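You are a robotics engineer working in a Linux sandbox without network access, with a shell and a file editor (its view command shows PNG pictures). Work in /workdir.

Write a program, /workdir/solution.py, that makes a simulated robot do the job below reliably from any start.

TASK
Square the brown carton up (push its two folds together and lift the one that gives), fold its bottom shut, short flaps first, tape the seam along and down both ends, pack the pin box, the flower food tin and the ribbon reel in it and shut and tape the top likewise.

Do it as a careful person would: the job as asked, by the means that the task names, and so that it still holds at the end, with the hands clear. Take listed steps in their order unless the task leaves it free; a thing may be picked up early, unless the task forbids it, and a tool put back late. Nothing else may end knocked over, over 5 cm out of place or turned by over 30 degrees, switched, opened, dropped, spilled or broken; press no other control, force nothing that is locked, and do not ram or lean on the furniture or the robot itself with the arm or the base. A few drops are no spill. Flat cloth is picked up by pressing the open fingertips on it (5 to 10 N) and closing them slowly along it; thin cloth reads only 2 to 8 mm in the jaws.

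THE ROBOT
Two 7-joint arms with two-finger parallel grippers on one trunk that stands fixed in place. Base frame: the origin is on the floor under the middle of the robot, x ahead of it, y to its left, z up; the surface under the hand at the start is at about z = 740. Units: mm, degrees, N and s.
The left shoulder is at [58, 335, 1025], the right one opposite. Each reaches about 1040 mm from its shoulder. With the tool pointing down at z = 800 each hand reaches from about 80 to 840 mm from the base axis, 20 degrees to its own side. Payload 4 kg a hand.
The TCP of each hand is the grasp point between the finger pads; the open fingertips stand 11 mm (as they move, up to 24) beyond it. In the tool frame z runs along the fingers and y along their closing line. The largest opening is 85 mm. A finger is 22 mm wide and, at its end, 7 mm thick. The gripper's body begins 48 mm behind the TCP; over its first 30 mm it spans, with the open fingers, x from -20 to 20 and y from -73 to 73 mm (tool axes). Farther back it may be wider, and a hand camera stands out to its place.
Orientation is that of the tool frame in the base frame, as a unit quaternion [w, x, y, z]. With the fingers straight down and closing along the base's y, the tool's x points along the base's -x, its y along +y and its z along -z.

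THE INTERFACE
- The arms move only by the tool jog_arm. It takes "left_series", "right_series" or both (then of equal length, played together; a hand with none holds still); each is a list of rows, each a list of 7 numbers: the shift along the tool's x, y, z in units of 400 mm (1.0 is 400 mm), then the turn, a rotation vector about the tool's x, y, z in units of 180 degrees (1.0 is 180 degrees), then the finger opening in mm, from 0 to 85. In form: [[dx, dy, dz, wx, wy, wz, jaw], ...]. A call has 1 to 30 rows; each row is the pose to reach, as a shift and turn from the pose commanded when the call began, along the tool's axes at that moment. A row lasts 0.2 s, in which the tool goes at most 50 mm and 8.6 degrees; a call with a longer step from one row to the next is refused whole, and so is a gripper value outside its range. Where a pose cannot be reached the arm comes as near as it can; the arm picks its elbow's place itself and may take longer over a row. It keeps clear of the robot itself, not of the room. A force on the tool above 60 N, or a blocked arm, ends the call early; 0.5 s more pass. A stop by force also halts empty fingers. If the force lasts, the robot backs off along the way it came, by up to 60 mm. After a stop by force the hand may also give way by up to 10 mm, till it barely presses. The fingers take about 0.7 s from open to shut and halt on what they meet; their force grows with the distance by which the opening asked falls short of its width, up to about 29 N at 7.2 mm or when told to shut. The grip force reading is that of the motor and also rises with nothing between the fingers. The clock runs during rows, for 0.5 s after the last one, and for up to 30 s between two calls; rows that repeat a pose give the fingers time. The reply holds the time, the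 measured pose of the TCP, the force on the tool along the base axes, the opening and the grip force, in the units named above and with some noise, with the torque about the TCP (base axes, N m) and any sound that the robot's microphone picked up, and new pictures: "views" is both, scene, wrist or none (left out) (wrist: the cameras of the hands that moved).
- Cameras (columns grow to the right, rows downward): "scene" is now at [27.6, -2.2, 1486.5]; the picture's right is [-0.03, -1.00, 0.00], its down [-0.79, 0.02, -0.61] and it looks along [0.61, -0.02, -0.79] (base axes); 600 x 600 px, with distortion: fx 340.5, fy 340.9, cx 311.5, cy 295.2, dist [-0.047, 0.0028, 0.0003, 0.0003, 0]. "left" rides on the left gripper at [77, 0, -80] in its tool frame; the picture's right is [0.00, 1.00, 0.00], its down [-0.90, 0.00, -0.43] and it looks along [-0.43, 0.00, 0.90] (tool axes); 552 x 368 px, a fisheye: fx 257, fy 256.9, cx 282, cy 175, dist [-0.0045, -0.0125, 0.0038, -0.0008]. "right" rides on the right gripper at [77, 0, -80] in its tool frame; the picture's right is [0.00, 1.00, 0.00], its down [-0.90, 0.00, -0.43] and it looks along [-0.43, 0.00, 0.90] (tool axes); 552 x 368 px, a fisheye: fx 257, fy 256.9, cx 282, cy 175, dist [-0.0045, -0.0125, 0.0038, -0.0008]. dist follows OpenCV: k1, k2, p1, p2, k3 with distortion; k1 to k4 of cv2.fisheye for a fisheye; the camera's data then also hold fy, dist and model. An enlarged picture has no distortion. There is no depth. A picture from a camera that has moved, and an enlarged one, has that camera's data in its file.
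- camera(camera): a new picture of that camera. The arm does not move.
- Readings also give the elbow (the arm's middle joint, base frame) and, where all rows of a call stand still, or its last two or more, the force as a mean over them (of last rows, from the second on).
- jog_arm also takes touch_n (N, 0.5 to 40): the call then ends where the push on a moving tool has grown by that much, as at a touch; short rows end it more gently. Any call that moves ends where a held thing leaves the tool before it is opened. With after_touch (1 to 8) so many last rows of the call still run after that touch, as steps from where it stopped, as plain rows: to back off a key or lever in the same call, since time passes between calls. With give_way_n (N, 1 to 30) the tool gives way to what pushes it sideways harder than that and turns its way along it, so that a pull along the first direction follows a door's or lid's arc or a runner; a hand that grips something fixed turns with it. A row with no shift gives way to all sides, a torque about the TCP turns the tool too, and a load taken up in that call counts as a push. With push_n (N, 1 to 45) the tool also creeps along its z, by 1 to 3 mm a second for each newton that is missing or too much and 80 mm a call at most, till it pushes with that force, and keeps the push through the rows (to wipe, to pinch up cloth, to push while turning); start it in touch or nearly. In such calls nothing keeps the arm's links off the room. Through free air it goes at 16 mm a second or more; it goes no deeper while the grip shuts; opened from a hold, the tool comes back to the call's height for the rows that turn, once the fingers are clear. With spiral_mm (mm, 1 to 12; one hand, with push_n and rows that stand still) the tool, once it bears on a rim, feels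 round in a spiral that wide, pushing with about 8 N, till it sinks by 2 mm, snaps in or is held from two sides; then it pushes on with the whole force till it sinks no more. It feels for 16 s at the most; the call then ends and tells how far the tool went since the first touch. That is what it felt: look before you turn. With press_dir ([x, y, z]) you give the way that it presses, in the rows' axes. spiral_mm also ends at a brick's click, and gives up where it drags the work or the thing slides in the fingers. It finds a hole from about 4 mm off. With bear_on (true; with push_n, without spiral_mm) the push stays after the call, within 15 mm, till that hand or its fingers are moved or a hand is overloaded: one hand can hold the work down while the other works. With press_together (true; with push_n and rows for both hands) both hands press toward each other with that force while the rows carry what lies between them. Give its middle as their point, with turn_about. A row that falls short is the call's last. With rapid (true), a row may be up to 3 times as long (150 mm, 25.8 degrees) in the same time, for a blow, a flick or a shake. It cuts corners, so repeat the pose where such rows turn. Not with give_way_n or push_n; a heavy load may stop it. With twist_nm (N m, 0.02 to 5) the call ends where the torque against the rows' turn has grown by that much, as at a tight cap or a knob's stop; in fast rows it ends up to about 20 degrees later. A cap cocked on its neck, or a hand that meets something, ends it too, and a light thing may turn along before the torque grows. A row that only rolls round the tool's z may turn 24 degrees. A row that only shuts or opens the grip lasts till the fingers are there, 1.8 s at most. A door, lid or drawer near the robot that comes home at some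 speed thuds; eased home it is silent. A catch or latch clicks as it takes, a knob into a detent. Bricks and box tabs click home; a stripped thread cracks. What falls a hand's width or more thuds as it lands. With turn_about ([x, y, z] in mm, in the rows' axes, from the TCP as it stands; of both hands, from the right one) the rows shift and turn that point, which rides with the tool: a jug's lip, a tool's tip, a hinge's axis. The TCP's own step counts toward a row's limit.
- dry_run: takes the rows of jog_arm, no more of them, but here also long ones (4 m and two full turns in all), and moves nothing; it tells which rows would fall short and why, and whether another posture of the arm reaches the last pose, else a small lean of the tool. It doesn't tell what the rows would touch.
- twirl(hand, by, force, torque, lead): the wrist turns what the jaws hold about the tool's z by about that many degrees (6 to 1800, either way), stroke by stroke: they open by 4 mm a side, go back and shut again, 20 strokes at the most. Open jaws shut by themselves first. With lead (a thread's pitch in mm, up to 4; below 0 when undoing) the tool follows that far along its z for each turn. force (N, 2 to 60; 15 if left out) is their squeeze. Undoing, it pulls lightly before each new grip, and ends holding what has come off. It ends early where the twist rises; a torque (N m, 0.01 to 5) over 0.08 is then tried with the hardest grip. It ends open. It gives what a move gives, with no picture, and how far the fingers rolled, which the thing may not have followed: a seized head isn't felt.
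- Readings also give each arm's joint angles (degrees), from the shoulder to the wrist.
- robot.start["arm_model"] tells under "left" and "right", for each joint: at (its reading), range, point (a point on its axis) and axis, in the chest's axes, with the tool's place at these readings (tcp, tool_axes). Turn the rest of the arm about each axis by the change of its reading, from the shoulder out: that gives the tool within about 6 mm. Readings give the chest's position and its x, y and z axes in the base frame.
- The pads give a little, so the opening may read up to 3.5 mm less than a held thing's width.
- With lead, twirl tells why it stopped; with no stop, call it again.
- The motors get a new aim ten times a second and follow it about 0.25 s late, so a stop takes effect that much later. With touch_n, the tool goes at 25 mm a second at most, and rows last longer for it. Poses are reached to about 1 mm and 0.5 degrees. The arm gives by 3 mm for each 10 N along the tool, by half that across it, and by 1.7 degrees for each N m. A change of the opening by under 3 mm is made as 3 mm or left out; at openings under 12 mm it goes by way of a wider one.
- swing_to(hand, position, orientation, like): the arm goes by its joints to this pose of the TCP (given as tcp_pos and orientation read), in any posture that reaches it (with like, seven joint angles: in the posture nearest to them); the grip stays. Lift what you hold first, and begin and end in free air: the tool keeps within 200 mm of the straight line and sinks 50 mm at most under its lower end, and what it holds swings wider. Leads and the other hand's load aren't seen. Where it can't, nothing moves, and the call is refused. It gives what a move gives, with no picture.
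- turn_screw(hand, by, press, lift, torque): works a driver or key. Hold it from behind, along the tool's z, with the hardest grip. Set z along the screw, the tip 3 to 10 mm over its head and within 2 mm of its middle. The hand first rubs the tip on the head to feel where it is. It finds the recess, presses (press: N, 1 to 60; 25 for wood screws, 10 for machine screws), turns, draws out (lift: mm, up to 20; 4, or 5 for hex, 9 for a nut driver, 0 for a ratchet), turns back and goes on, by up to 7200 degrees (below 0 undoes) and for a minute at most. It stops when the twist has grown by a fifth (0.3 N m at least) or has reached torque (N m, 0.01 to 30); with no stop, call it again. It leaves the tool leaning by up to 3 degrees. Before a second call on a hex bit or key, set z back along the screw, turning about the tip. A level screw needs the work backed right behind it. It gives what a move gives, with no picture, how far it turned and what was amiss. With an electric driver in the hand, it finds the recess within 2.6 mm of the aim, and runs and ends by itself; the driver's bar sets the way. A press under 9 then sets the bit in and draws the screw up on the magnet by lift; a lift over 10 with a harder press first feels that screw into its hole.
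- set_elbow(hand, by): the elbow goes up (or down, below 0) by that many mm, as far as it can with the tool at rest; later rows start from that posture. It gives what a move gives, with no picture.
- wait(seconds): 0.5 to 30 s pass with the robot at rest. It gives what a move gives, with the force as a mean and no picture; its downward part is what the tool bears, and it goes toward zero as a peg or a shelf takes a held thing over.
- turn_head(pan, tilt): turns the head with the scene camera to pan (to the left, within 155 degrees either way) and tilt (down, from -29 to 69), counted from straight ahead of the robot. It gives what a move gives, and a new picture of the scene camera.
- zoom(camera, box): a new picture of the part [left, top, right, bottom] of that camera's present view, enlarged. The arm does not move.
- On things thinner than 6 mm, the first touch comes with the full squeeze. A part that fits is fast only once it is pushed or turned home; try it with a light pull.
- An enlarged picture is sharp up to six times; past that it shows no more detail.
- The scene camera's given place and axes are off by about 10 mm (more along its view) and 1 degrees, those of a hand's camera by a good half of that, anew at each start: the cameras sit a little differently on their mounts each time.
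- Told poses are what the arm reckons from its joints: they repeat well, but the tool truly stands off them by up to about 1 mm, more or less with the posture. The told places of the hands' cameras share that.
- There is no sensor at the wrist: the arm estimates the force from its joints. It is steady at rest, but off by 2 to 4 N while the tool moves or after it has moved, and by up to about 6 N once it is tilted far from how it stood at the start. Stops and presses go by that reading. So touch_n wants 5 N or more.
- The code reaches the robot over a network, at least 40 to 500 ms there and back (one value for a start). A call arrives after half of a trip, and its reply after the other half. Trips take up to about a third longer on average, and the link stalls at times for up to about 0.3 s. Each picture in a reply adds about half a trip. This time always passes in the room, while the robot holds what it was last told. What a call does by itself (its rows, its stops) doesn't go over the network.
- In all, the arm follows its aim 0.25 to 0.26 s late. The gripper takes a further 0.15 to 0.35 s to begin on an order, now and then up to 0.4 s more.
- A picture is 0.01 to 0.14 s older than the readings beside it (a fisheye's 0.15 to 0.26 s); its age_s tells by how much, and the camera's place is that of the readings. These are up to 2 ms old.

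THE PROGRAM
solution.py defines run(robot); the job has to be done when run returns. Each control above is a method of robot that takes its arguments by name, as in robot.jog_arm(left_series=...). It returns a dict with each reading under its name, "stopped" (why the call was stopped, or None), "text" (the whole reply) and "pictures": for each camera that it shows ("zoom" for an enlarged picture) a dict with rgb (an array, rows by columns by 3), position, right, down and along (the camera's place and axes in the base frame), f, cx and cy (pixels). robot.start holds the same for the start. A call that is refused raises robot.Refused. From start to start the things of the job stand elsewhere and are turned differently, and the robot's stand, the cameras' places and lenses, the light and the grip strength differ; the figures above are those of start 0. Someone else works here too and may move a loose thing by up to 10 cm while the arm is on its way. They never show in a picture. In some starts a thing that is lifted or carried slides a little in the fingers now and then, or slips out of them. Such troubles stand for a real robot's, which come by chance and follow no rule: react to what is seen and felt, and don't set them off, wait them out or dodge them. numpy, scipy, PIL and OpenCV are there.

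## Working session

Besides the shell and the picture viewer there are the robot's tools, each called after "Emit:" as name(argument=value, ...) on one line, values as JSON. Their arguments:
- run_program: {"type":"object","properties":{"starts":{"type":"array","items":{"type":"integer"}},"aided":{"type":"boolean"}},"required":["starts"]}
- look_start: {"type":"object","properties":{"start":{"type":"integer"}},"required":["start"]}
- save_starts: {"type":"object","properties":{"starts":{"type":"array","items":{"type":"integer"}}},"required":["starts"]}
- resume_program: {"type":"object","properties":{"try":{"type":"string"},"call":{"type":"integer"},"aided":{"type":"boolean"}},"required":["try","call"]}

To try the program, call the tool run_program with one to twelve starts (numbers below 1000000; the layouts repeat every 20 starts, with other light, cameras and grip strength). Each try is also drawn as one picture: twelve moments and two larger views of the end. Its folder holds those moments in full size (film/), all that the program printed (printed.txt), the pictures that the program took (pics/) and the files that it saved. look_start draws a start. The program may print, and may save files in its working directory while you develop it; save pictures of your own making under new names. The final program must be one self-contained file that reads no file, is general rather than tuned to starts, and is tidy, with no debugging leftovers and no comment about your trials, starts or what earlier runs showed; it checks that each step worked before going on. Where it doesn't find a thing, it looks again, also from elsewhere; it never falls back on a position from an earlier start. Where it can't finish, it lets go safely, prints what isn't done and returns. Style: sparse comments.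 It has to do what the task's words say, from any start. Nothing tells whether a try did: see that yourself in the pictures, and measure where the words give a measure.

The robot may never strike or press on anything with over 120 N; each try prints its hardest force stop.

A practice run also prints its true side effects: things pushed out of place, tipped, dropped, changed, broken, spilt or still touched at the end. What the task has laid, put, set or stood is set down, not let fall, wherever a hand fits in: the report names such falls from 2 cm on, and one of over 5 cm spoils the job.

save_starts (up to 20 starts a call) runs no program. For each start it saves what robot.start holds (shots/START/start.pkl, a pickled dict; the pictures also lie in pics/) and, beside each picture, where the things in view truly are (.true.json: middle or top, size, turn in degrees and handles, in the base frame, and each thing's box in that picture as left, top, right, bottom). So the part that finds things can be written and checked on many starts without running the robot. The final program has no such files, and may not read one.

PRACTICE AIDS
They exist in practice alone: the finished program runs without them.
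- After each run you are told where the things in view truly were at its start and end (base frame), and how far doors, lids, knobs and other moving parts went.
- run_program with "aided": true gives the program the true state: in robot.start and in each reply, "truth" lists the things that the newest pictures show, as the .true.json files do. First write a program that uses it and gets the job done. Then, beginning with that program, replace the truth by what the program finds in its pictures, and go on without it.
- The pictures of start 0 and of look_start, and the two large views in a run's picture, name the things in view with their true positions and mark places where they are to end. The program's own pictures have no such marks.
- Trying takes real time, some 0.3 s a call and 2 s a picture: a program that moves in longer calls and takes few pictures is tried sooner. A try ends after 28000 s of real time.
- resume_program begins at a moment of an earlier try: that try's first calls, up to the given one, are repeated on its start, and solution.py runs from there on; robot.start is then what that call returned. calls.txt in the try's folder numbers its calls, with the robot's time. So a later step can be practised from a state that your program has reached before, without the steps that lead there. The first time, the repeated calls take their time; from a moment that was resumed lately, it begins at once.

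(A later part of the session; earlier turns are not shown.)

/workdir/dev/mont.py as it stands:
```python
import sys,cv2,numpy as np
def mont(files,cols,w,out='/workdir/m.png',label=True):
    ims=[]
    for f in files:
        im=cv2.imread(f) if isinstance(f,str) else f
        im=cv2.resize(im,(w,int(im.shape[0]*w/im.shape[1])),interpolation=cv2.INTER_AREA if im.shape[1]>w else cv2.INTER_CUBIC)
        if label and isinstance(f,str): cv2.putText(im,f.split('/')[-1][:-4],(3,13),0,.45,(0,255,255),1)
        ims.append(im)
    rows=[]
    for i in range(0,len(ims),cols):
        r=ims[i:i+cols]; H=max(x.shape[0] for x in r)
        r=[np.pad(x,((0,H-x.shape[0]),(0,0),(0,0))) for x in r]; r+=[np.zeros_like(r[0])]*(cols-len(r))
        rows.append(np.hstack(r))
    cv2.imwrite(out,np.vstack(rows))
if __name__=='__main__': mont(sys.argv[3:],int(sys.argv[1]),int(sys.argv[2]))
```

Emit:
run_program(starts=[188,191,195,198,199,180,182,170,174])

```text
start 188: the program ran to its end; ended at 790 s after 338 calls; force stops 0; side effects: none; picture: runs/086_start188/film.png
truly, at the start (base frame, mm): brown carton middle [493.0, -128.0, 742.0], turned -101.0 degrees; pin box middle [662.0, 96.0, 754.0], turned 66.0 degrees; brown carton inside top [449.0, -120.0, 813.0], turned -101.0 degrees; flower food tin middle [534.0, 107.0, 760.0], turned -9.0 degrees; ribbon reel middle [679.0, -22.0, 755.0], turned -111.0 degrees; brown carton back wall middle [468.0, -265.0, 751.0], turned to 178.0 degrees (shut 90.0, open 0.0); brown carton back top flap middle [553.0, -281.0, 751.0], turned to 0.0 degrees (shut 90.0, open 0.0); brown carton back bottom flap middle [383.0, -250.0, 751.0], turned to 0.0 degrees (shut 90.0, open 0.0); brown carton left wall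 middle [499.0, -98.0, 748.0], turned to 2.0 degrees (shut 90.0, open 0.0); brown carton front top flap middle [578.0, -143.0, 742.0], turned to 0.0 degrees (shut 90.0, open 0.0); brown carton front bottom flap middle [408.0, -112.0, 742.0], turned to 0.0 degrees (shut 90.0, open 0.0); brown carton left top flap middle [580.0, -113.0, 748.0], turned to 0.0 degrees (shut 90.0, open 0.0); brown carton left bottom flap middle [418.0, -83.0, 748.0], turned to 0.0 degrees (shut 90.0, open 0.0); red tape gun middle [566.0, -491.0, 769.0], turned 24.0 degrees; taped posy middle [569.0, 576.0, 795.0], turned 90.0 degrees; short dinner candle middle [637.0, 575.0, 810.0], turned 90.0 degrees
truly, at the end (base frame, mm): brown carton middle [528.0, -206.0, 792.0], turned -170.0 degrees; pin box middle [455.0, -145.0, 761.0], turned 10.0 degrees; brown carton inside top [516.0, -135.0, 748.0], turned -170.0 degrees; flower food tin middle [521.0, -134.0, 765.0], turned 1.0 degrees; ribbon reel middle [584.0, -123.0, 762.0], turned -11.0 degrees; red tape gun middle [548.0, -505.0, 769.0], turned 26.0 degrees; brown carton front top flap middle [522.0, -170.0, 843.0], turned to 90.2 degrees (shut 90.0, open 0.0); taped posy middle [569.0, 576.0, 795.0], turned 90.0 degrees; brown carton right top flap middle [447.0, -145.0, 839.0], turned to 90.0 degrees (shut 90.0, open 0.0); short dinner candle middle [637.0, 575.0, 810.0], turned 90.0 degrees; brown carton right wall middle [412.0, -153.0, 792.0], turned to 87.2 degrees (shut 90.0, open 0.0); brown carton back top flap middle [503.0, -100.0, 843.0], turned to 90.3 degrees (shut 90.0, open 0.0); brown carton left top flap middle [578.0, -125.0, 839.0], turned to 90.1 degrees (shut 90.0, open 0.0); orange napkin middle [474.0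, -763.0, 760.0], its own corners [[501.0, -788.0, 745.0], [548.0, -829.0, 751.0], [410.0, -786.0, 753.0], [407.0, -695.0, 744.0]], 16% lying open; square dish middle [482.0, -760.0, 755.0], turned -90.0 degrees; candle holder block middle [637.0, 575.0, 755.0], turned -90.0 degrees
truly, parts that move: brown carton back wall turns from 90 (shut) to 0 (open) degrees: 178 at the start, 45 to 178 on the way, 92.8 at the end; brown carton back top flap turns from 90 (shut) to 0 (open) degrees: 0 at the start, -0.4 to 90.4 on the way, 90.3 at the end; brown carton back bottom flap turns from 90 (shut) to 0 (open) degrees: 0 at the start, 0 to 90.4 on the way, 90 at the end; brown carton left wall turns from 90 (shut) to 0 (open) degrees: 2 at the start, 2 to 135 on the way, 87.2 at the end; brown carton front top flap turns from 90 (shut) to 0 (open) degrees: 0 at the start, -0.2 to 90.3 on the way, 90.2 at the end; brown carton front bottom flap turns from 90 (shut) to 0 (open) degrees: 0 at the start, 0 to 90.3 on the way, 90 at the end; brown carton left top flap turns from 90 (shut) to 0 (open) degrees: 0 at the start, 0 to 148.1 on the way, 90.1 at the end; brown carton left bottom flap turns from 90 (shut) to 0 (open) degrees: 0 at the start, 0 to 149.3 on the way, 89.7 at the end
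Done: the carton is packed and taped shut.

start 191: the program ran to its end; ended at 1003 s after 413 calls; force stops 0; side effects: none; picture: runs/086_start191/film.png
truly, at the start (base frame, mm): brown carton middle [549.0, -88.0, 742.0], turned -72.0 degrees; pin box middle [716.0, 137.0, 754.0], turned 4.0 degrees; brown carton inside top [506.0, -102.0, 813.0], turned -72.0 degrees; flower food tin middle [725.0, 14.0, 760.0], turned -149.0 degrees; ribbon reel middle [479.0, 129.0, 755.0], turned -138.0 degrees; brown carton back bottom flap middle [509.0, -248.0, 751.0], turned to 0.0 degrees (shut 90.0, open 0.0); brown carton back wall middle [591.0, -222.0, 751.0], turned to 178.0 degrees (shut 90.0, open 0.0); brown carton front bottom flap middle [466.0, -115.0, 742.0], turned to 0.0 degrees (shut 90.0, open 0.0); brown carton left bottom flap middle [461.0, -85.0, 748.0], turned to 0.0 degrees (shut 90.0, open 0.0); brown carton left wall middle [539.0, -60.0, 748.0], turned to 2.0 degrees (shut 90.0, open 0.0); brown carton back top flap middle [673.0, -196.0, 751.0], turned to 0.0 degrees (shut 90.0, open 0.0); brown carton front top flap middle [631.0, -62.0, 742.0], turned to 0.0 degrees (shut 90.0, open 0.0); brown carton left top flap middle [618.0, -35.0, 748.0], turned to 0.0 degrees (shut 90.0, open 0.0); red tape gun middle [602.0, -517.0, 769.0], turned 29.0 degrees; carton leaflet middle [892.0, -167.0, 873.0], turned -86.0 degrees
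truly, at the end (base frame, mm): brown carton middle [525.0, -204.0, 792.0], turned -171.0 degrees; pin box middle [453.0, -143.0, 761.0], turned -171.0 degrees; brown carton inside top [514.0, -134.0, 748.0], turned -171.0 degrees; flower food tin middle [518.0, -132.0, 765.0], turned -125.0 degrees; ribbon reel middle [582.0, -122.0, 762.0], turned -126.0 degrees; red tape gun middle [586.0, -526.0, 769.0], turned 30.0 degrees; brown carton front top flap middle [519.0, -169.0, 843.0], turned to 90.3 degrees (shut 90.0, open 0.0); taped posy middle [569.0, 576.0, 795.0], turned 90.0 degrees; brown carton right top flap middle [445.0, -144.0, 839.0], turned to 90.0 degrees (shut 90.0, open 0.0); short dinner candle middle [637.0, 575.0, 810.0], turned 90.0 degrees; brown carton right wall middle [410.0, -151.0, 792.0], turned to 87.3 degrees (shut 90.0, open 0.0); brown carton left top flap middle [576.0, -125.0, 839.0], turned to 90.1 degrees (shut 90.0, open 0.0); brown carton back top flap middle [501.0, -99.0, 843.0], turned to 90.3 degrees (shut 90.0, open 0.0); orange napkin middle [474.0, -763.0, 760.0], its own corners [[501.0, -788.0, 745.0], [548.0, -829.0, 751.0], [410.0, -786.0, 753.0], [407.0, -695.0, 744.0]], 16% lying open; square dish middle [482.0, -760.0, 755.0], turned -90.0 degrees; candle holder block middle [637.0, 575.0, 755.0], turned -90.0 degrees
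truly, parts that move: brown carton back bottom flap turns from 90 (shut) to 0 (open) degrees: 0 at the start, 0 to 90.6 on the way, 90 at the end; brown carton back wall turns from 90 (shut) to 0 (open) degrees: 178 at the start, 45 to 178 on the way, 92.7 at the end; brown carton front bottom flap turns from 90 (shut) to 0 (open) degrees: 0 at the start, -0.2 to 90.5 on the way, 90 at the end; brown carton left bottom flap turns from 90 (shut) to 0 (open) degrees: 0 at the start, 0 to 160.7 on the way, 89.7 at the end; brown carton left wall turns from 90 (shut) to 0 (open) degrees: 2 at the start, 2 to 135 on the way, 87.3 at the end; brown carton back top flap turns from 90 (shut) to 0 (open) degrees: 0 at the start, -0.5 to 90.4 on the way, 90.3 at the end; brown carton front top flap turns from 90 (shut) to 0 (open) degrees: 0 at the start, -0.5 to 90.3 on the way, 90.3 at the end; brown carton left top flap turns from 90 (shut) to 0 (open) degrees: 0 at the start, 0 to 148.3 on the way, 90.1 at the end
Trying to tape the bottom: it slipped out of the fingers
Trying to pack the ribbon reel: the ribbon reel is not in the fingers
Done: the carton is packed and taped shut.

start 195: the program ran to its end; ended at 858 s after 353 calls; force stops 0; side effects: none; picture: runs/086_start195/film.png
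truly, at the start (base frame, mm): brown carton middle [456.0, -83.0, 742.0], turned -81.0 degrees; pin box middle [534.0, 169.0, 754.0], turned -51.0 degrees; brown carton inside top [412.0, -91.0, 813.0], turned -81.0 degrees; flower food tin middle [437.0, 76.0, 760.0], turned 175.0 degrees; ribbon reel middle [377.0, 152.0, 755.0], turned -99.0 degrees; brown carton left top flap middle [532.0, -40.0, 748.0], turned to 0.0 degrees (shut 90.0, open 0.0); brown carton back bottom flap middle [393.0, -235.0, 751.0], turned to 0.0 degrees (shut 90.0, open 0.0); brown carton back wall middle [478.0, -221.0, 751.0], turned to 178.0 degrees (shut 90.0, open 0.0); brown carton left wall middle [451.0, -54.0, 748.0], turned to 2.0 degrees (shut 90.0, open 0.0); brown carton front top flap middle [541.0, -69.0, 742.0], turned to 0.0 degrees (shut 90.0, open 0.0); brown carton front bottom flap middle [370.0, -97.0, 742.0], turned to 0.0 degrees (shut 90.0, open 0.0); brown carton left bottom flap middle [369.0, -67.0, 748.0], turned to 0.0 degrees (shut 90.0, open 0.0); brown carton back top flap middle [564.0, -207.0, 751.0], turned to 0.0 degrees (shut 90.0, open 0.0); carton leaflet middle [833.0, -42.0, 873.0], turned -96.0 degrees
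truly, at the end (base frame, mm): brown carton middle [527.0, -206.0, 792.0], turned -170.0 degrees; pin box middle [454.0, -145.0, 761.0], turned 10.0 degrees; brown carton inside top [515.0, -135.0, 748.0], turned -170.0 degrees; flower food tin middle [520.0, -134.0, 765.0], turned -176.0 degrees; ribbon reel middle [581.0, -125.0, 762.0], turned -106.0 degrees; red tape gun middle [602.0, -481.0, 769.0], turned 3.0 degrees; brown carton front top flap middle [521.0, -171.0, 843.0], turned to 90.2 degrees (shut 90.0, open 0.0); brown carton right top flap middle [446.0, -146.0, 839.0], turned to 90.6 degrees (shut 90.0, open 0.0); orange napkin middle [424.0, -713.0, 760.0], its own corners [[450.0, -739.0, 745.0], [498.0, -779.0, 751.0], [360.0, -737.0, 753.0], [356.0, -645.0, 744.0]], 16% lying open; taped posy middle [519.0, 625.0, 795.0], turned 90.0 degrees; square dish middle [432.0, -710.0, 755.0], turned -90.0 degrees; brown carton right wall middle [412.0, -153.0, 792.0], turned to 87.5 degrees (shut 90.0, open 0.0); short dinner candle middle [587.0, 625.0, 810.0], turned 90.0 degrees; brown carton back top flap middle [503.0, -101.0, 843.0], turned to 90.4 degrees (shut 90.0, open 0.0); brown carton left top flap middle [577.0, -126.0, 839.0], turned to 90.4 degrees (shut 90.0, open 0.0); brown carton front bottom flap middle [521.0, -171.0, 742.0], turned to 90.0 degrees (shut 90.0, open 0.0)
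truly, parts that move: brown carton left top flap turns from 90 (shut) to 0 (open) degrees: 0 at the start, 0 to 147.2 on the way, 90.4 at the end; brown carton back bottom flap turns from 90 (shut) to 0 (open) degrees: 0 at the start, 0 to 90.4 on the way, 90 at the end; brown carton back wall turns from 90 (shut) to 0 (open) degrees: 178 at the start, 45 to 178 on the way, 92.5 at the end; brown carton left wall turns from 90 (shut) to 0 (open) degrees: 2 at the start, 2 to 135 on the way, 87.5 at the end; brown carton front top flap turns from 90 (shut) to 0 (open) degrees: 0 at the start, -0.2 to 90.3 on the way, 90.2 at the end; brown carton front bottom flap turns from 90 (shut) to 0 (open) degrees: 0 at the start, 0 to 90.3 on the way, 90 at the end; brown carton left bottom flap turns from 90 (shut) to 0 (open) degrees: 0 at the start, 0 to 154.3 on the way, 89.7 at the end; brown carton back top flap turns from 90 (shut) to 0 (open) degrees: 0 at the start, -0.8 to 90.4 on the way, 90.4 at the end
Done: the carton is packed and taped shut.

start 198: the program ran to its end; ended at 940 s after 395 calls; force stops 0; side effects: none; picture: runs/086_start198/film.png
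truly, at the start (base frame, mm): pin box middle [608.0, 184.0, 754.0], turned 132.0 degrees; brown carton inside top [597.0, -17.0, 813.0], turned -114.0 degrees; flower food tin middle [789.0, 249.0, 760.0], turned -75.0 degrees; ribbon reel middle [436.0, 92.0, 755.0], turned -175.0 degrees; brown carton back bottom flap middle [502.0, -127.0, 751.0], turned to 0.0 degrees (shut 90.0, open 0.0); brown carton back wall middle [580.0, -163.0, 751.0], turned to 178.0 degrees (shut 90.0, open 0.0); brown carton back top flap middle [659.0, -199.0, 751.0], turned to 0.0 degrees (shut 90.0, open 0.0); red tape gun middle [586.0, -401.0, 769.0], turned 1.0 degrees; brown carton front bottom flap middle [559.0, 0.0, 742.0], turned to 0.0 degrees (shut 90.0, open 0.0); brown carton left bottom flap middle [575.0, 26.0, 748.0], turned to 0.0 degrees (shut 90.0, open 0.0); brown carton left wall middle [650.0, -8.0, 748.0], turned to 2.0 degrees (shut 90.0, open 0.0); brown carton front top flap middle [717.0, -71.0, 742.0], turned to 0.0 degrees (shut 90.0, open 0.0); brown carton left top flap middle [725.0, -42.0, 748.0], turned to 0.0 degrees (shut 90.0, open 0.0); carton leaflet middle [887.0, -76.0, 873.0], turned -96.0 degrees
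truly, at the end (base frame, mm): brown carton middle [529.0, -205.0, 792.0], turned -170.0 degrees; pin box middle [456.0, -147.0, 761.0], turned -169.0 degrees; brown carton inside top [516.0, -135.0, 748.0], turned -170.0 degrees; flower food tin middle [521.0, -135.0, 765.0], turned -65.0 degrees; ribbon reel middle [580.0, -125.0, 762.0], turned -163.0 degrees; red tape gun middle [576.0, -373.0, 769.0], turned -4.0 degrees; orange napkin middle [474.0, -663.0, 760.0], its own corners [[501.0, -688.0, 745.0], [548.0, -729.0, 751.0], [410.0, -686.0, 753.0], [407.0, -595.0, 744.0]], 16% lying open; brown carton front top flap middle [523.0, -170.0, 843.0], turned to 90.3 degrees (shut 90.0, open 0.0); square dish middle [482.0, -660.0, 755.0], turned -90.0 degrees; brown carton right top flap middle [448.0, -146.0, 839.0], turned to 90.0 degrees (shut 90.0, open 0.0); brown carton right wall middle [413.0, -153.0, 792.0], turned to 87.3 degrees (shut 90.0, open 0.0); brown carton back top flap middle [503.0, -100.0, 843.0], turned to 90.3 degrees (shut 90.0, open 0.0); brown carton left top flap middle [578.0, -125.0, 839.0], turned to 90.1 degrees (shut 90.0, open 0.0); brown carton front bottom flap middle [523.0, -170.0, 742.0], turned to 90.0 degrees (shut 90.0, open 0.0); brown carton right bottom flap middle [448.0, -146.0, 745.0], turned to 89.7 degrees (shut 90.0, open 0.0); taped posy middle [569.0, 676.0, 795.0], turned 90.0 degrees
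truly, parts that move: brown carton back bottom flap turns from 90 (shut) to 0 (open) degrees: 0 at the start, 0 to 90.4 on the way, 90 at the end; brown carton back wall turns from 90 (shut) to 0 (open) degrees: 178 at the start, 45 to 178 on the way, 92.7 at the end; brown carton back top flap turns from 90 (shut) to 0 (open) degrees: 0 at the start, -0.4 to 90.3 on the way, 90.3 at the end; brown carton front bottom flap turns from 90 (shut) to 0 (open) degrees: 0 at the start, -0.2 to 90.3 on the way, 90 at the end; brown carton left bottom flap turns from 90 (shut) to 0 (open) degrees: 0 at the start, 0 to 150.3 on the way, 89.7 at the end; brown carton left wall turns from 90 (shut) to 0 (open) degrees: 2 at the start, 2 to 135 on the way, 87.3 at the end; brown carton front top flap turns from 90 (shut) to 0 (open) degrees: 0 at the start, -0.3 to 90.3 on the way, 90.3 at the end; brown carton left top flap turns from 90 (shut) to 0 (open) degrees: 0 at the start, 0 to 149.5 on the way, 90.1 at the end
Trying to tape the bottom: it slipped out of the fingers
Done: the carton is packed and taped shut.

start 199: the program ran to its end; ended at 837 s after 361 calls; force stops 0; side effects: none; picture: runs/086_start199/film.png
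truly, at the start (base frame, mm): pin box middle [477.0, 153.0, 754.0], turned 134.0 degrees; brown carton inside top [622.0, -116.0, 813.0], turned 177.0 degrees; flower food tin middle [746.0, 60.0, 760.0], turned 12.0 degrees; ribbon reel middle [711.0, 145.0, 755.0], turned 110.0 degrees; brown carton back top flap middle [475.0, -239.0, 751.0], turned to 0.0 degrees (shut 90.0, open 0.0); brown carton back wall middle [480.0, -153.0, 751.0], turned to 178.0 degrees (shut 90.0, open 0.0); brown carton front top flap middle [615.0, -246.0, 742.0], turned to 0.0 degrees (shut 90.0, open 0.0); brown carton left top flap middle [645.0, -244.0, 748.0], turned to 0.0 degrees (shut 90.0, open 0.0); brown carton back bottom flap middle [485.0, -67.0, 751.0], turned to 0.0 degrees (shut 90.0, open 0.0); brown carton left wall middle [650.0, -162.0, 748.0], turned to 2.0 degrees (shut 90.0, open 0.0); brown carton front bottom flap middle [624.0, -74.0, 742.0], turned to 0.0 degrees (shut 90.0, open 0.0); brown carton left bottom flap middle [654.0, -80.0, 748.0], turned to 0.0 degrees (shut 90.0, open 0.0); red tape gun middle [576.0, -496.0, 769.0], turned 10.0 degrees
truly, at the end (base frame, mm): brown carton middle [525.0, -207.0, 792.0], turned -170.0 degrees; pin box middle [452.0, -145.0, 761.0], turned -170.0 degrees; brown carton inside top [513.0, -136.0, 748.0], turned -170.0 degrees; flower food tin middle [517.0, -134.0, 765.0], turned 22.0 degrees; ribbon reel middle [580.0, -123.0, 762.0], turned 121.0 degrees; red tape gun middle [566.0, -498.0, 769.0], turned 10.0 degrees; brown carton front top flap middle [519.0, -171.0, 843.0], turned to 90.2 degrees (shut 90.0, open 0.0); taped posy middle [569.0, 576.0, 795.0], turned 90.0 degrees; brown carton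 right top flap middle [444.0, -147.0, 839.0], turned to 90.5 degrees (shut 90.0, open 0.0); short dinner candle middle [637.0, 575.0, 810.0], turned 90.0 degrees; brown carton right wall middle [409.0, -154.0, 792.0], turned to 87.3 degrees (shut 90.0, open 0.0); brown carton back top flap middle [500.0, -102.0, 843.0], turned to 90.4 degrees (shut 90.0, open 0.0); brown carton left top flap middle [575.0, -126.0, 839.0], turned to 90.3 degrees (shut 90.0, open 0.0); orange napkin middle [474.0, -763.0, 760.0], its own corners [[501.0, -788.0, 745.0], [548.0, -829.0, 751.0], [410.0, -786.0, 753.0], [407.0, -695.0, 744.0]], 16% lying open; square dish middle [482.0, -760.0, 755.0], turned -90.0 degrees; candle holder block middle [637.0, 575.0, 755.0], turned -90.0 degrees
truly, parts that move: brown carton back top flap turns from 90 (shut) to 0 (open) degrees: 0 at the start, -0.8 to 90.4 on the way, 90.4 at the end; brown carton back wall turns from 90 (shut) to 0 (open) degrees: 178 at the start, 45 to 178 on the way, 92.7 at the end; brown carton front top flap turns from 90 (shut) to 0 (open) degrees: 0 at the start, 0 to 90.4 on the way, 90.2 at the end; brown carton left top flap turns from 90 (shut) to 0 (open) degrees: 0 at the start, 0 to 149.5 on the way, 90.3 at the end; brown carton back bottom flap turns from 90 (shut) to 0 (open) degrees: 0 at the start, 0 to 90.4 on the way, 90 at the end; brown carton left wall turns from 90 (shut) to 0 (open) degrees: 2 at the start, 2 to 135 on the way, 87.3 at the end; brown carton front bottom flap turns from 90 (shut) to 0 (open) degrees: 0 at the start, 0 to 90.4 on the way, 90 at the end; brown carton left bottom flap turns from 90 (shut) to 0 (open) degrees: 0 at the start, 0 to 152.7 on the way, 89.7 at the end
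Done: the carton is packed and taped shut.

start 180: the program ran to its end; ended at 491 s after 160 calls; force stops 0; side effects: none; picture: runs/086_start180/film.png
truly, at the start (base frame, mm): brown carton middle [439.0, -25.0, 742.0], turned -52.0 degrees; pin box middle [419.0, 228.0, 754.0], turned 4.0 degrees; brown carton inside top [404.0, -52.0, 813.0], turned -52.0 degrees; flower food tin middle [679.0, 79.0, 760.0], turned 15.0 degrees; ribbon reel middle [563.0, 179.0, 755.0], turned -91.0 degrees; brown carton back bottom flap middle [457.0, -188.0, 751.0], turned to 0.0 degrees (shut 90.0, open 0.0); brown carton back wall middle [525.0, -135.0, 751.0], turned to 178.0 degrees (shut 90.0, open 0.0); brown carton front bottom flap middle [371.0, -78.0, 742.0], turned to 0.0 degrees (shut 90.0, open 0.0); brown carton left bottom flap middle [355.0, -52.0, 748.0], turned to 0.0 degrees (shut 90.0, open 0.0); brown carton left top flap middle [485.0, 50.0, 748.0], turned to 0.0 degrees (shut 90.0, open 0.0); brown carton left wall middle [420.0, -1.0, 748.0], turned to 2.0 degrees (shut 90.0, open 0.0); brown carton back top flap middle [593.0, -81.0, 751.0], turned to 0.0 degrees (shut 90.0, open 0.0); brown carton front top flap middle [507.0, 29.0, 742.0], turned to 0.0 degrees (shut 90.0, open 0.0); red tape gun middle [548.0, -420.0, 769.0], turned 3.0 degrees
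truly, at the end (base frame, mm): brown carton middle [468.0, -22.0, 742.0], turned -84.0 degrees; pin box middle [419.0, 228.0, 754.0], turned 4.0 degrees; brown carton inside top [424.0, -26.0, 813.0], turned -84.0 degrees; flower food tin middle [679.0, 79.0, 760.0], turned 15.0 degrees; ribbon reel middle [563.0, 179.0, 755.0], turned -91.0 degrees; red tape gun middle [548.0, -420.0, 769.0], turned 3.0 degrees; brown carton left wall middle [458.0, 80.0, 814.0], turned to 90.5 degrees (shut 90.0, open 0.0); orange napkin middle [424.0, -663.0, 760.0], its own corners [[451.0, -688.0, 745.0], [498.0, -729.0, 751.0], [360.0, -686.0, 753.0], [357.0, -595.0, 744.0]], 16% lying open; brown carton left bottom flap middle [376.0, 72.0, 814.0], turned to 0.0 degrees (shut 90.0, open 0.0); brown carton left top flap middle [540.0, 88.0, 814.0], turned to 0.3 degrees (shut 90.0, open 0.0); square dish middle [432.0, -660.0, 755.0], turned -90.0 degrees; brown carton back wall middle [468.0, -21.0, 885.0], turned to 89.5 degrees (shut 90.0, open 0.0); brown carton back bottom flap middle [382.0, -29.0, 885.0], turned to 0.5 degrees (shut 90.0, open 0.0); brown carton back top flap middle [554.0, -12.0, 885.0], turned to 0.0 degrees (shut 90.0, open 0.0); brown carton right bottom flap middle [396.0, -131.0, 814.0], turned to -0.1 degrees (shut 90.0, open 0.0); brown carton right wall middle [478.0, -123.0, 814.0], turned to 90.5 degrees (shut 90.0, open 0.0)
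truly, parts that move: brown carton back bottom flap turns from 90 (shut) to 0 (open) degrees: 0 at the start, 0 to 0.5 on the way, 0.5 at the end; brown carton back wall turns from 90 (shut) to 0 (open) degrees: 178 at the start, 45 to 178 on the way, 89.5 at the end; brown carton front bottom flap turns from 90 (shut) to 0 (open) degrees: 0 at the start, 0 to 0.2 on the way, 0.2 at the end; brown carton left bottom flap turns from 90 (shut) to 0 (open) degrees: 0 at the start, 0 to 0 on the way, 0 at the end; brown carton left top flap turns from 90 (shut) to 0 (open) degrees: 0 at the start, 0 to 0.3 on the way, 0.3 at the end; brown carton left wall turns from 90 (shut) to 0 (open) degrees: 2 at the start, 2 to 135 on the way, 90.5 at the end; brown carton back top flap turns from 90 (shut) to 0 (open) degrees: 0 at the start, 0 to 0 on the way, 0 at the end; brown carton front top flap turns from 90 (shut) to 0 (open) degrees: 0 at the start, 0 to 0.1 on the way, 0.1 at the end
Trying to stand it bottom up: a pose is out of reach
Trying to stand it bottom up: a pose is out of reach
Trying to stand it bottom up: a pose is out of reach
Trying to stand it bottom up: a pose is out of reach
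Trying to stand it bottom up: a pose is out of reach
Trying to stand it bottom up: a pose is out of reach
Not done: stand it bottom up; fold the short bottom flaps; fold the long bottom flaps; tape the bottom; turn it over; pack the pin box; pack the flower food tin; pack the ribbon reel; fold the short top flaps; fold the long top flaps; tape the top; take the hands away

start 182: the program ran to its end; ended at 1745 s after 675 calls; force stops 0; side effects: none; picture: runs/086_start182/film.png
truly, at the start (base frame, mm): brown carton middle [565.0, -100.0, 742.0], turned -99.0 degrees; pin box middle [639.0, 122.0, 754.0], turned 135.0 degrees; brown carton inside top [521.0, -94.0, 813.0], turned -99.0 degrees; flower food tin middle [490.0, 107.0, 760.0], turned -126.0 degrees; ribbon reel middle [401.0, 127.0, 755.0], turned 130.0 degrees; brown carton back bottom flap middle [459.0, -226.0, 751.0], turned to 0.0 degrees (shut 90.0, open 0.0); brown carton back wall middle [544.0, -239.0, 751.0], turned to 178.0 degrees (shut 90.0, open 0.0); brown carton back top flap middle [630.0, -251.0, 751.0], turned to 0.0 degrees (shut 90.0, open 0.0); brown carton front bottom flap middle [480.0, -87.0, 742.0], turned to 0.0 degrees (shut 90.0, open 0.0); brown carton left bottom flap middle [488.0, -58.0, 748.0], turned to 0.0 degrees (shut 90.0, open 0.0); brown carton left wall middle [570.0, -70.0, 748.0], turned to 2.0 degrees (shut 90.0, open 0.0); brown carton front top flap middle [650.0, -113.0, 742.0], turned to 0.0 degrees (shut 90.0, open 0.0); brown carton left top flap middle [651.0, -83.0, 748.0], turned to 0.0 degrees (shut 90.0, open 0.0); red tape gun middle [536.0, -480.0, 769.0], turned 8.0 degrees; carton leaflet middle [836.0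, -218.0, 873.0], turned -86.0 degrees
truly, at the end (base frame, mm): brown carton middle [537.0, -209.0, 792.0], turned -171.0 degrees; pin box middle [465.0, -151.0, 761.0], turned -169.0 degrees; brown carton inside top [526.0, -138.0, 748.0], turned -171.0 degrees; flower food tin middle [531.0, -138.0, 765.0], turned -117.0 degrees; ribbon reel middle [595.0, -128.0, 762.0], turned 139.0 degrees; red tape gun middle [488.0, -491.0, 769.0], turned 10.0 degrees; brown carton front top flap middle [531.0, -174.0, 843.0], turned to 90.2 degrees (shut 90.0, open 0.0); brown carton right top flap middle [458.0, -148.0, 839.0], turned to 90.0 degrees (shut 90.0, open 0.0); orange napkin middle [424.0, -713.0, 760.0], its own corners [[451.0, -738.0, 745.0], [498.0, -779.0, 751.0], [360.0, -736.0, 753.0], [357.0, -645.0, 744.0]], 16% lying open; taped posy middle [519.0, 626.0, 795.0], turned 90.0 degrees; square dish middle [432.0, -710.0, 755.0], turned -90.0 degrees; brown carton right wall middle [423.0, -155.0, 792.0], turned to 88.0 degrees (shut 90.0, open 0.0); short dinner candle middle [587.0, 625.0, 810.0], turned 90.0 degrees; brown carton back top flap middle [515.0, -103.0, 843.0], turned to 90.3 degrees (shut 90.0, open 0.0); brown carton left top flap middle [589.0, -129.0, 839.0], turned to 90.1 degrees (shut 90.0, open 0.0); brown carton front bottom flap middle [531.0, -174.0, 742.0], turned to 90.0 degrees (shut 90.0, open 0.0)
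truly, parts that move: brown carton back bottom flap turns from 90 (shut) to 0 (open) degrees: 0 at the start, 0 to 90.5 on the way, 90 at the end; brown carton back wall turns from 90 (shut) to 0 (open) degrees: 178 at the start, 45 to 178 on the way, 92 at the end; brown carton back top flap turns from 90 (shut) to 0 (open) degrees: 0 at the start, -0.6 to 90.4 on the way, 90.3 at the end; brown carton front bottom flap turns from 90 (shut) to 0 (open) degrees: 0 at the start, 0 to 90.4 on the way, 90 at the end; brown carton left bottom flap turns from 90 (shut) to 0 (open) degrees: 0 at the start, 0 to 139.9 on the way, 89.7 at the end; brown carton left wall turns from 90 (shut) to 0 (open) degrees: 2 at the start, 2 to 135 on the way, 88 at the end; brown carton front top flap turns from 90 (shut) to 0 (open) degrees: 0 at the start, -0.1 to 90.3 on the way, 90.2 at the end; brown carton left top flap turns from 90 (shut) to 0 (open) degrees: 0 at the start, 0 to 147.4 on the way, 90.1 at the end
Trying to tape the top: the tape does not cover the seam
Trying to tape the top: the tape does not cover the seam
Trying to tape the top: the tape does not cover the seam
Trying to tape the top: the tape does not cover the seam
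Trying to tape the top: the tape does not cover the seam
Trying to tape the top: the tape does not cover the seam
Not done: tape the top; take the hands away

start 170: the program ran to its end; ended at 862 s after 354 calls; force stops 0; side effects: none; picture: runs/086_start170/film.png
truly, at the start (base frame, mm): pin box middle [689.0, 220.0, 754.0], turned -55.0 degrees; brown carton inside top [494.0, 37.0, 813.0], turned -118.0 degrees; flower food tin middle [578.0, 237.0, 760.0], turned -160.0 degrees; ribbon reel middle [433.0, 223.0, 755.0], turned 64.0 degrees; brown carton back top flap middle [545.0, -147.0, 751.0], turned to 0.0 degrees (shut 90.0, open 0.0); brown carton back wall middle [468.0, -108.0, 751.0], turned to 178.0 degrees (shut 90.0, open 0.0); brown carton back bottom flap middle [392.0, -68.0, 751.0], turned to 0.0 degrees (shut 90.0, open 0.0); brown carton front top flap middle [610.0, -23.0, 742.0], turned to 0.0 degrees (shut 90.0, open 0.0); brown carton left top flap middle [620.0, 5.0, 748.0], turned to 0.0 degrees (shut 90.0, open 0.0); brown carton left wall middle [547.0, 43.0, 748.0], turned to 2.0 degrees (shut 90.0, open 0.0); brown carton front bottom flap middle [457.0, 56.0, 742.0], turned to 0.0 degrees (shut 90.0, open 0.0); brown carton left bottom flap middle [474.0, 81.0, 748.0], turned to 0.0 degrees (shut 90.0, open 0.0); red tape gun middle [519.0, -444.0, 769.0], turned -14.0 degrees; carton leaflet middle [879.0, -67.0, 873.0], turned -90.0 degrees
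truly, at the end (base frame, mm): brown carton middle [526.0, -205.0, 792.0], turned -170.0 degrees; pin box middle [455.0, -145.0, 761.0], turned 11.0 degrees; brown carton inside top [513.0, -134.0, 748.0], turned -170.0 degrees; flower food tin middle [521.0, -133.0, 765.0], turned -150.0 degrees; ribbon reel middle [582.0, -122.0, 762.0], turned 59.0 degrees; red tape gun middle [510.0, -449.0, 769.0], turned -17.0 degrees; orange napkin middle [424.0, -663.0, 760.0], its own corners [[451.0, -688.0, 745.0], [498.0, -729.0, 751.0], [360.0, -686.0, 753.0], [357.0, -595.0, 744.0]], 16% lying open; square dish middle [432.0, -660.0, 755.0], turned -90.0 degrees; brown carton front top flap middle [520.0, -170.0, 843.0], turned to 90.2 degrees (shut 90.0, open 0.0); brown carton right top flap middle [447.0, -145.0, 839.0], turned to 90.0 degrees (shut 90.0, open 0.0); brown carton right wall middle [412.0, -152.0, 792.0], turned to 89.1 degrees (shut 90.0, open 0.0); red rose middle [624.0, -615.0, 754.0], turned -63.0 degrees; brown carton back top flap middle [505.0, -99.0, 843.0], turned to 90.3 degrees (shut 90.0, open 0.0); brown carton left top flap middle [578.0, -123.0, 839.0], turned to 90.1 degrees (shut 90.0, open 0.0); taped posy middle [519.0, 676.0, 795.0], turned 90.0 degrees; brown carton front bottom flap middle [520.0, -170.0, 742.0], turned to 90.0 degrees (shut 90.0, open 0.0)
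truly, parts that move: brown carton back top flap turns from 90 (shut) to 0 (open) degrees: 0 at the start, -0.8 to 90.4 on the way, 90.3 at the end; brown carton back wall turns from 90 (shut) to 0 (open) degrees: 178 at the start, 45 to 178 on the way, 90.9 at the end; brown carton back bottom flap turns from 90 (shut) to 0 (open) degrees: 0 at the start, 0 to 90.4 on the way, 90 at the end; brown carton front top flap turns from 90 (shut) to 0 (open) degrees: 0 at the start, 0 to 90.3 on the way, 90.2 at the end; brown carton left top flap turns from 90 (shut) to 0 (open) degrees: 0 at the start, 0 to 149.5 on the way, 90.1 at the end; brown carton left wall turns from 90 (shut) to 0 (open) degrees: 2 at the start, 2 to 135 on the way, 89.1 at the end; brown carton front bottom flap turns from 90 (shut) to 0 (open) degrees: 0 at the start, -0.1 to 90.4 on the way, 90 at the end; brown carton left bottom flap turns from 90 (shut) to 0 (open) degrees: 0 at the start, 0 to 138.5 on the way, 89.7 at the end
Done: the carton is packed and taped shut.

start 174: the program ran to its end; ended at 833 s after 361 calls; force stops 0; side effects: none; picture: runs/086_start174/film.png
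truly, at the start (base frame, mm): brown carton middle [574.0, -55.0, 742.0], turned -91.0 degrees; pin box middle [685.0, 227.0, 754.0], turned -97.0 degrees; brown carton inside top [529.0, -55.0, 813.0], turned -91.0 degrees; flower food tin middle [493.0, 144.0, 760.0], turned 115.0 degrees; ribbon reel middle [661.0, 112.0, 755.0], turned 152.0 degrees; brown carton back bottom flap middle [485.0, -194.0, 751.0], turned to 0.0 degrees (shut 90.0, open 0.0); brown carton front bottom flap middle [487.0, -54.0, 742.0], turned to 0.0 degrees (shut 90.0, open 0.0); brown carton left bottom flap middle [492.0, -24.0, 748.0], turned to 0.0 degrees (shut 90.0, open 0.0); brown carton back wall middle [572.0, -195.0, 751.0], turned to 178.0 degrees (shut 90.0, open 0.0); brown carton left wall middle [574.0, -25.0, 748.0], turned to 2.0 degrees (shut 90.0, open 0.0); brown carton back top flap middle [658.0, -196.0, 751.0], turned to 0.0 degrees (shut 90.0, open 0.0); brown carton front top flap middle [660.0, -56.0, 742.0], turned to 0.0 degrees (shut 90.0, open 0.0); brown carton left top flap middle [657.0, -26.0, 748.0], turned to 0.0 degrees (shut 90.0, open 0.0); taped posy middle [519.0, 676.0, 795.0], turned 90.0 degrees; short dinner candle middle [587.0, 675.0, 810.0], turned 90.0 degrees; short dinner candle middle [655.0, 675.0, 810.0], turned 90.0 degrees
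truly, at the end (base frame, mm): brown carton middle [528.0, -205.0, 792.0], turned -170.0 degrees; pin box middle [457.0, -146.0, 761.0], turned -171.0 degrees; brown carton inside top [516.0, -134.0, 748.0], turned -170.0 degrees; flower food tin middle [522.0, -135.0, 765.0], turned 125.0 degrees; ribbon reel middle [585.0, -125.0, 762.0], turned 161.0 degrees; red tape gun middle [556.0, -407.0, 769.0], turned 20.0 degrees; orange napkin middle [424.0, -663.0, 760.0], its own corners [[451.0, -688.0, 745.0], [498.0, -729.0, 751.0], [360.0, -686.0, 753.0], [357.0, -595.0, 744.0]], 16% lying open; square dish middle [432.0, -660.0, 755.0], turned -90.0 degrees; brown carton front top flap middle [522.0, -170.0, 843.0], turned to 90.2 degrees (shut 90.0, open 0.0); brown carton right top flap middle [448.0, -145.0, 839.0], turned to 90.0 degrees (shut 90.0, open 0.0); brown carton right wall middle [413.0, -152.0, 792.0], turned to 87.7 degrees (shut 90.0, open 0.0); red rose middle [624.0, -615.0, 754.0], turned -63.0 degrees; brown carton back top flap middle [505.0, -100.0, 843.0], turned to 90.3 degrees (shut 90.0, open 0.0); brown carton left top flap middle [579.0, -125.0, 839.0], turned to 90.2 degrees (shut 90.0, open 0.0); taped posy middle [519.0, 676.0, 795.0], turned 90.0 degrees; brown carton front bottom flap middle [522.0, -170.0, 742.0], turned to 90.0 degrees (shut 90.0, open 0.0)
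truly, parts that move: brown carton back bottom flap turns from 90 (shut) to 0 (open) degrees: 0 at the start, 0 to 90.4 on the way, 90 at the end; brown carton front bottom flap turns from 90 (shut) to 0 (open) degrees: 0 at the start, 0 to 90.3 on the way, 90 at the end; brown carton left bottom flap turns from 90 (shut) to 0 (open) degrees: 0 at the start, 0 to 152 on the way, 89.7 at the end; brown carton back wall turns from 90 (shut) to 0 (open) degrees: 178 at the start, 45 to 178 on the way, 92.3 at the end; brown carton left wall turns from 90 (shut) to 0 (open) degrees: 2 at the start, 2 to 135 on the way, 87.7 at the end; brown carton back top flap turns from 90 (shut) to 0 (open) degrees: 0 at the start, -0.6 to 90.4 on the way, 90.3 at the end; brown carton front top flap turns from 90 (shut) to 0 (open) degrees: 0 at the start, -0.3 to 90.3 on the way, 90.2 at the end; brown carton left top flap turns from 90 (shut) to 0 (open) degrees: 0 at the start, 0 to 145.2 on the way, 90.2 at the end
Done: the carton is packed and taped shut.
```

```bash
cd /workdir; sed -n '/    def sides_of\|    def roll/,/    def on_flap/p' solution.py | head -150; sed -n '30,100p' runs/086_start180/calls.txt | cut -c1-200
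```

```text
    def roll(self, turn=90, last=Y):
        """Tip the carton away from the robot between both hands, and set it on the work spot, square to last."""
        arms, carton = self.arms, self.carton
        axis = np.argmax(abs(carton.place.R[1]))
        if axis == 1:
            raise Failed('the carton lies with its ends toward the hands')
        off_middle = 25 if abs(carton.place.R[2, 2]) > 0.9 else 0
        half = (HALF_U if axis == 0 else HALF_D) + BOARD + 0.2

        def hands(middle, across, degrees, gap):
            up = rot(across, degrees - turn / 2) @ Z
            grip = middle + rot(across, degrees) @ Z * off_middle
            poses = {}
            for hand, side in SIDE.items():
                R = frame(-side * across * cos(40) - up * sin(40), up)
                poses[hand] = Pose(grip + side * across * (half + gap) - R @ vec(11, 0, tip_length(60)), R, 60)
            return poses

        def across():
            return toward(carton.place.R[:, axis], Y)

        self.spot = work_spot(np.vstack([thing.posts() for thing in self.loose()]), self.edge,
                              self.leaflet.posts()[:, 0].min() - 10)
        self.stand_by(left=90, right=-90)
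        self.approach(carton, lambda: hands(carton.middle() + Z * 60, across(), 0, 70))
        start, first = carton.middle(), across()
        depths = [carton.extent(rot(first, -degrees) @ -Z) for degrees in np.linspace(0, turn, 10)]
        carry, goal = TABLE + max(depths) + 11, at_height(self.spot, TABLE + depths[-1])
        arms.together([hands(start, first, 0, 25)])
        free = arms.force('left') - arms.force('right')
        arms.together([hands(start, first, 0, -4.5)], step=6, hold=2)
        if (arms.force('left') - arms.force('right') - free) @ first < 5:
            arms.together([hands(start, first, 0, -7)], step=6, hold=2)
            half -= 2.5
        arms.together([hands(at_height(start, carry), first, 0, -4.5)], step=15)
        arms.together([hands(at_height(start + (goal - start) * k, carry), unit(first + (last - first) * k), turn * k,
                             -4.5) for k in (1 / 3, 2 / 3, 1)], step=20, turn=6)
        arms.together([hands(goal + Z * 10, last, turn, -4.5)], step=15)
        arms.together([hands(goal, last, turn, -4.5)], step=4, hold=1)
        arms.together([hands(goal, last, turn, 10)], step=4)
        arms.together([hands(goal + Z * 35, last, turn, 14), hands(goal + Z * 70, last, turn, 70)])
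        carton.place = Place(goal, rot(last, turn) @ rot(Z, heading(last) - heading(first)) @ carton.place.R)
        self.stand_by(left=90, right=-90)
        self.locate(carton)

    def turn_up(self, end):
        for _ in range(3):
            if self.carton.place.R[2, 1] * end < 0.9:
                self.roll()

    def swivel(self, by):
        """Turn the standing carton on the table by a pinch on a long flap."""
        arms, carton = self.arms, self.carton
        flap = toward(carton.place.R[:, 2], rot(Z, -by / 2) @ vec(-1, -1, 0))
        yaw = min((wrap(heading(flap) + k, -180) for k in (90, -90)), key=lambda yaw: abs(yaw + by / 2 + 200))

        def pinch(share, lift=0, jaw=0):
            p, R = carton.middle(), carton.place.R
            out = rot(Z, by * share) @ toward(R[:, 2], flap)
            point = p + (at_height(self.spot, p[2]) - p) * share + out * (HALF_D + BOARD / 2)
            along = toward(np.cross(Z, out), direction(yaw + by * share))
            return Pose(point + Z * (HINGE['long'] + FLAP - 8 + lift), frame(-Z, -along), jaw)

        self.stand_by(right=yaw)
        arms.move({'right': [shifted(arms.aim['right'], Z * max(0, pinch(0, 70).p[2] - arms.aim['right'].p[2]))]})
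        self.approach(carton, lambda: {'right': pinch(0, 70, 40)})
        if arms.move({'right': [pinch(0, 40, 40), pinch(0, 0, 40)]}, step=10, touch_n=10):
            raise Failed('the fingers met the flap')
        if not 1.5 < arms.grip('right', 0) < 9:
            raise Failed('the flap is not between the fingers')
        arms.move({'right': [pinch(share) for share in np.linspace(0, 1, 15)[1:]]}, step=20)
        arms.grip('right', 40)
        arms.move({'right': [pinch(1, 70, 40)]})
        arms.shift({'right': -Y * 150})
        carton.place = Place(at_height(self.spot, carton.place.p[2]), rot(Z, by) @ carton.place.R)

    def off_yaw(self, yaw):
        return (yaw - heading(self.carton.place.R[:, 0]) + 90) % 180 - 90

    def on_spot(self, yaw, degrees, distance):
        return abs(self.off_yaw(yaw)) < degrees and norm((self.carton.middle() - self.spot)[:2]) < distance

    def face(self, yaw):
        """Turn the carton till its seam runs at this yaw."""
        for _ in range(3):
            if self.on_spot(yaw, 9, 25):
                return
            by = self.off_yaw(yaw)
            if abs(by) > 60 and (by > 0) != (abs(cos(yaw)) > 0.7):
                by -= 180 * np.sign(by)
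            self.swivel(by)
            self.stand_by()
            self.locate(self.carton)
        raise Failed('the carton does not turn')

    # ---- flaps

    def on_flap(self, kind, outward, fold, off, radius, R):
    def roller_at(self, along, height, pitch):
        held = self.gun_in_hand
        R = self.gun_attitude(self.carton.seam(), pitch) @ held.R.T
        return Pose(self.on_lid(along, height) - R @ (held.p + held.R @ ROLLER), R, 0)

    def run_roller(self, *stations, step=4):
        self.arms.move({'right': [self.roller_at(*station) for station in stations]}, step=step, turn=3, hold=2)

    def hold_lid(self, along, R):
        """Press both long flaps down with the left hand, a finger on either side of the seam."""
        def hand(height):
            return touching(R, 56, self.on_lid(along, height), Z)

        self.arms.fly({'left': shifted(hand(90), Y * 150)})
        self.arms.move({'left': [hand(90), hand(55)]})
        self.arms.move({'left': [hand(-10.5)]}, step=6, hold=1)

    def leave_lid(self):
        pose = self.arms.aim['left']
        self.arms.move({'left': [shifted(pose, Z * 45), shifted(pose, Z * 70 + Y * 190)]}, step=25)

    def tape_far_end(self, right):
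        """Feel for the far wall by the torque on the hand and roll up it. Returns the roller's station."""
        arms, wall = self.arms, -HALF_U - BOARD - ROLLER_RADIUS
        for torque in (1.1, 1.4):
            self.run_roller((wall - 12, -TAIL, 5), step=10)
            free, along = arms.moment('right') @ right, wall + 5
            for _ in range(5):
                self.run_roller((along, -TAIL, 5))
                missing = torque - (arms.moment('right') @ right - free)
                if missing < 0.1:
                    break
                along += min(4, missing / 0.1)
            arms.heard.clear()
            self.run_roller((along, -30, 5), (along, -14, 2))
            if 'rip' in arms.heard:
                return along
            self.run_roller((wall - 12, -14, 5))
        raise Failed('the tape does not take on the far end')

    def tape_near_end(self):
        """Swing clear round the edge, which would catch the roller, and roll down the near wall under a steady push."""
        arms, seam, clear = self.arms, self.carton.seam(), HALF_U + BOARD + ROLLER_RADIUS + 9
        self.run_roller((clear - 14, 12, -54), (clear, 0, -66), (clear, -15, -76))
        heights = [-15] * 11 + [*np.linspace(-17, 2 - TAIL, 14)] + [2 - TAIL] * 5
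        arms.play({'right': [self.roller_at(clear, height, -76) for height in heights]},
                  push_n=max(1.0, float(6 + arms.force('right') @ seam)),
                  press_dir=(-seam @ arms.aim['right'].R).tolist())
        arms.forget_aims(['right'])

    def lay_tape(self):
        arms, seam = self.arms, self.carton.seam()
30 85.3 s jog_arm
31 87.8 s jog_arm
32 89.0 s jog_arm
33 91.3 s jog_arm
34 95.1 s jog_arm
35 101.7 s jog_arm
36 103.7 s jog_arm
37 105.6 s jog_arm
38 107.3 s jog_arm
39 107.5 s zoom
40 115.0 s jog_arm
41 116.1 s jog_arm
42 122.5 s jog_arm
43 125.7 s jog_arm
44 128.0 s jog_arm
45 134.8 s jog_arm
46 141.6 s jog_arm
47 143.1 s jog_arm
48 144.3 s jog_arm
49 146.7 s jog_arm
50 148.4 s jog_arm
51 154.2 s jog_arm
52 154.5 s zoom
53 159.7 s jog_arm
54 162.7 s jog_arm
55 162.9 s zoom
56 165.6 s jog_arm
57 166.5 s jog_arm
58 167.5 s jog_arm
59 170.9 s jog_arm
60 172.8 s jog_arm
61 178.5 s swing_to
62 184.8 s swing_to
63 185.1 s zoom
64 185.5 s zoom
65 205.2 s zoom
66 206.0 s zoom
67 206.9 s zoom
68 207.8 s zoom
69 208.5 s zoom
70 209.3 s zoom
71 212.0 s jog_arm
72 212.2 s zoom
73 214.5 s jog_arm
74 214.9 s zoom
75 215.6 s zoom
76 216.2 s zoom
77 216.8 s zoom
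78 220.6 s jog_arm
79 220.8 s zoom
80 224.2 s jog_arm
81 224.6 s zoom
82 225.3 s zoom
83 226.1 s zoom
84 230.5 s jog_arm
85 235.2 s jog_arm
86 235.5 s zoom
87 237.8 s jog_arm
88 238.7 s jog_arm
89 239.7 s jog_arm
90 242.7 s jog_arm
91 244.5 s jog_arm
92 250.9 s swing_to
93 257.0 s swing_to
94 257.2 s zoom
95 257.6 s zoom
96 278.2 s zoom
97 279.2 s zoom
98 279.9 s zoom
99 280.7 s zoom
100 284.6 s jog_arm
```

```bash
cd /workdir; ls runs/086_start182/pics/*zoom.png | sed 's/.*\///' | tr '\n' ' '; python3 dev/mont.py 4 400 $(ls runs/086_start182/pics/*zoom.png | tail -60 | awk 'NR%1==0' | sed -n '1,200p' | tail -48 | head -16)
```

```text
008_zoom.png 010_zoom.png 012_zoom.png 015_zoom.png 016_zoom.png 017_zoom.png 019_zoom.png 020_zoom.png 021_zoom.png 025_zoom.png 039_zoom.png 058_zoom.png 062_zoom.png 074_zoom.png 078_zoom.png 088_zoom.png 093_zoom.png 102_zoom.png 106_zoom.png 114_zoom.png 117_zoom.png 132_zoom.png 136_zoom.png 182_zoom.png 185_zoom.png 196_zoom.png 199_zoom.png 210_zoom.png 213_zoom.png 221_zoom.png 231_zoom.png 235_zoom.png 242_zoom.png 252_zoom.png 257_zoom.png 265_zoom.png 274_zoom.png 280_zoom.png 288_zoom.png 293_zoom.png 301_zoom.png 307_zoom.png 315_zoom.png 318_zoom.png 326_zoom.png 329_zoom.png 343_zoom.png 346_zoom.png 387_zoom.png 394_zoom.png 395_zoom.png 396_zoom.png 399_zoom.png 413_zoom.png 416_zoom.png 459_zoom.png 466_zoom.png 467_zoom.png 468_zoom.png 472_zoom.png 485_zoom.png 488_zoom.png 527_zoom.png 533_zoom.png 534_zoom.png 535_zoom.png 539_zoom.png 552_zoom.png 555_zoom.png 597_zoom.png 603_zoom.png 604_zoom.png 605_zoom.png 608_zoom.png 623_zoom.png 626_zoom.png 665_zoom.png 671_zoom.png 672_zoom.png 673_zoom.png 677_zoom.png 690_zoom.png 693_zoom.png 732_zoom.png 
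```

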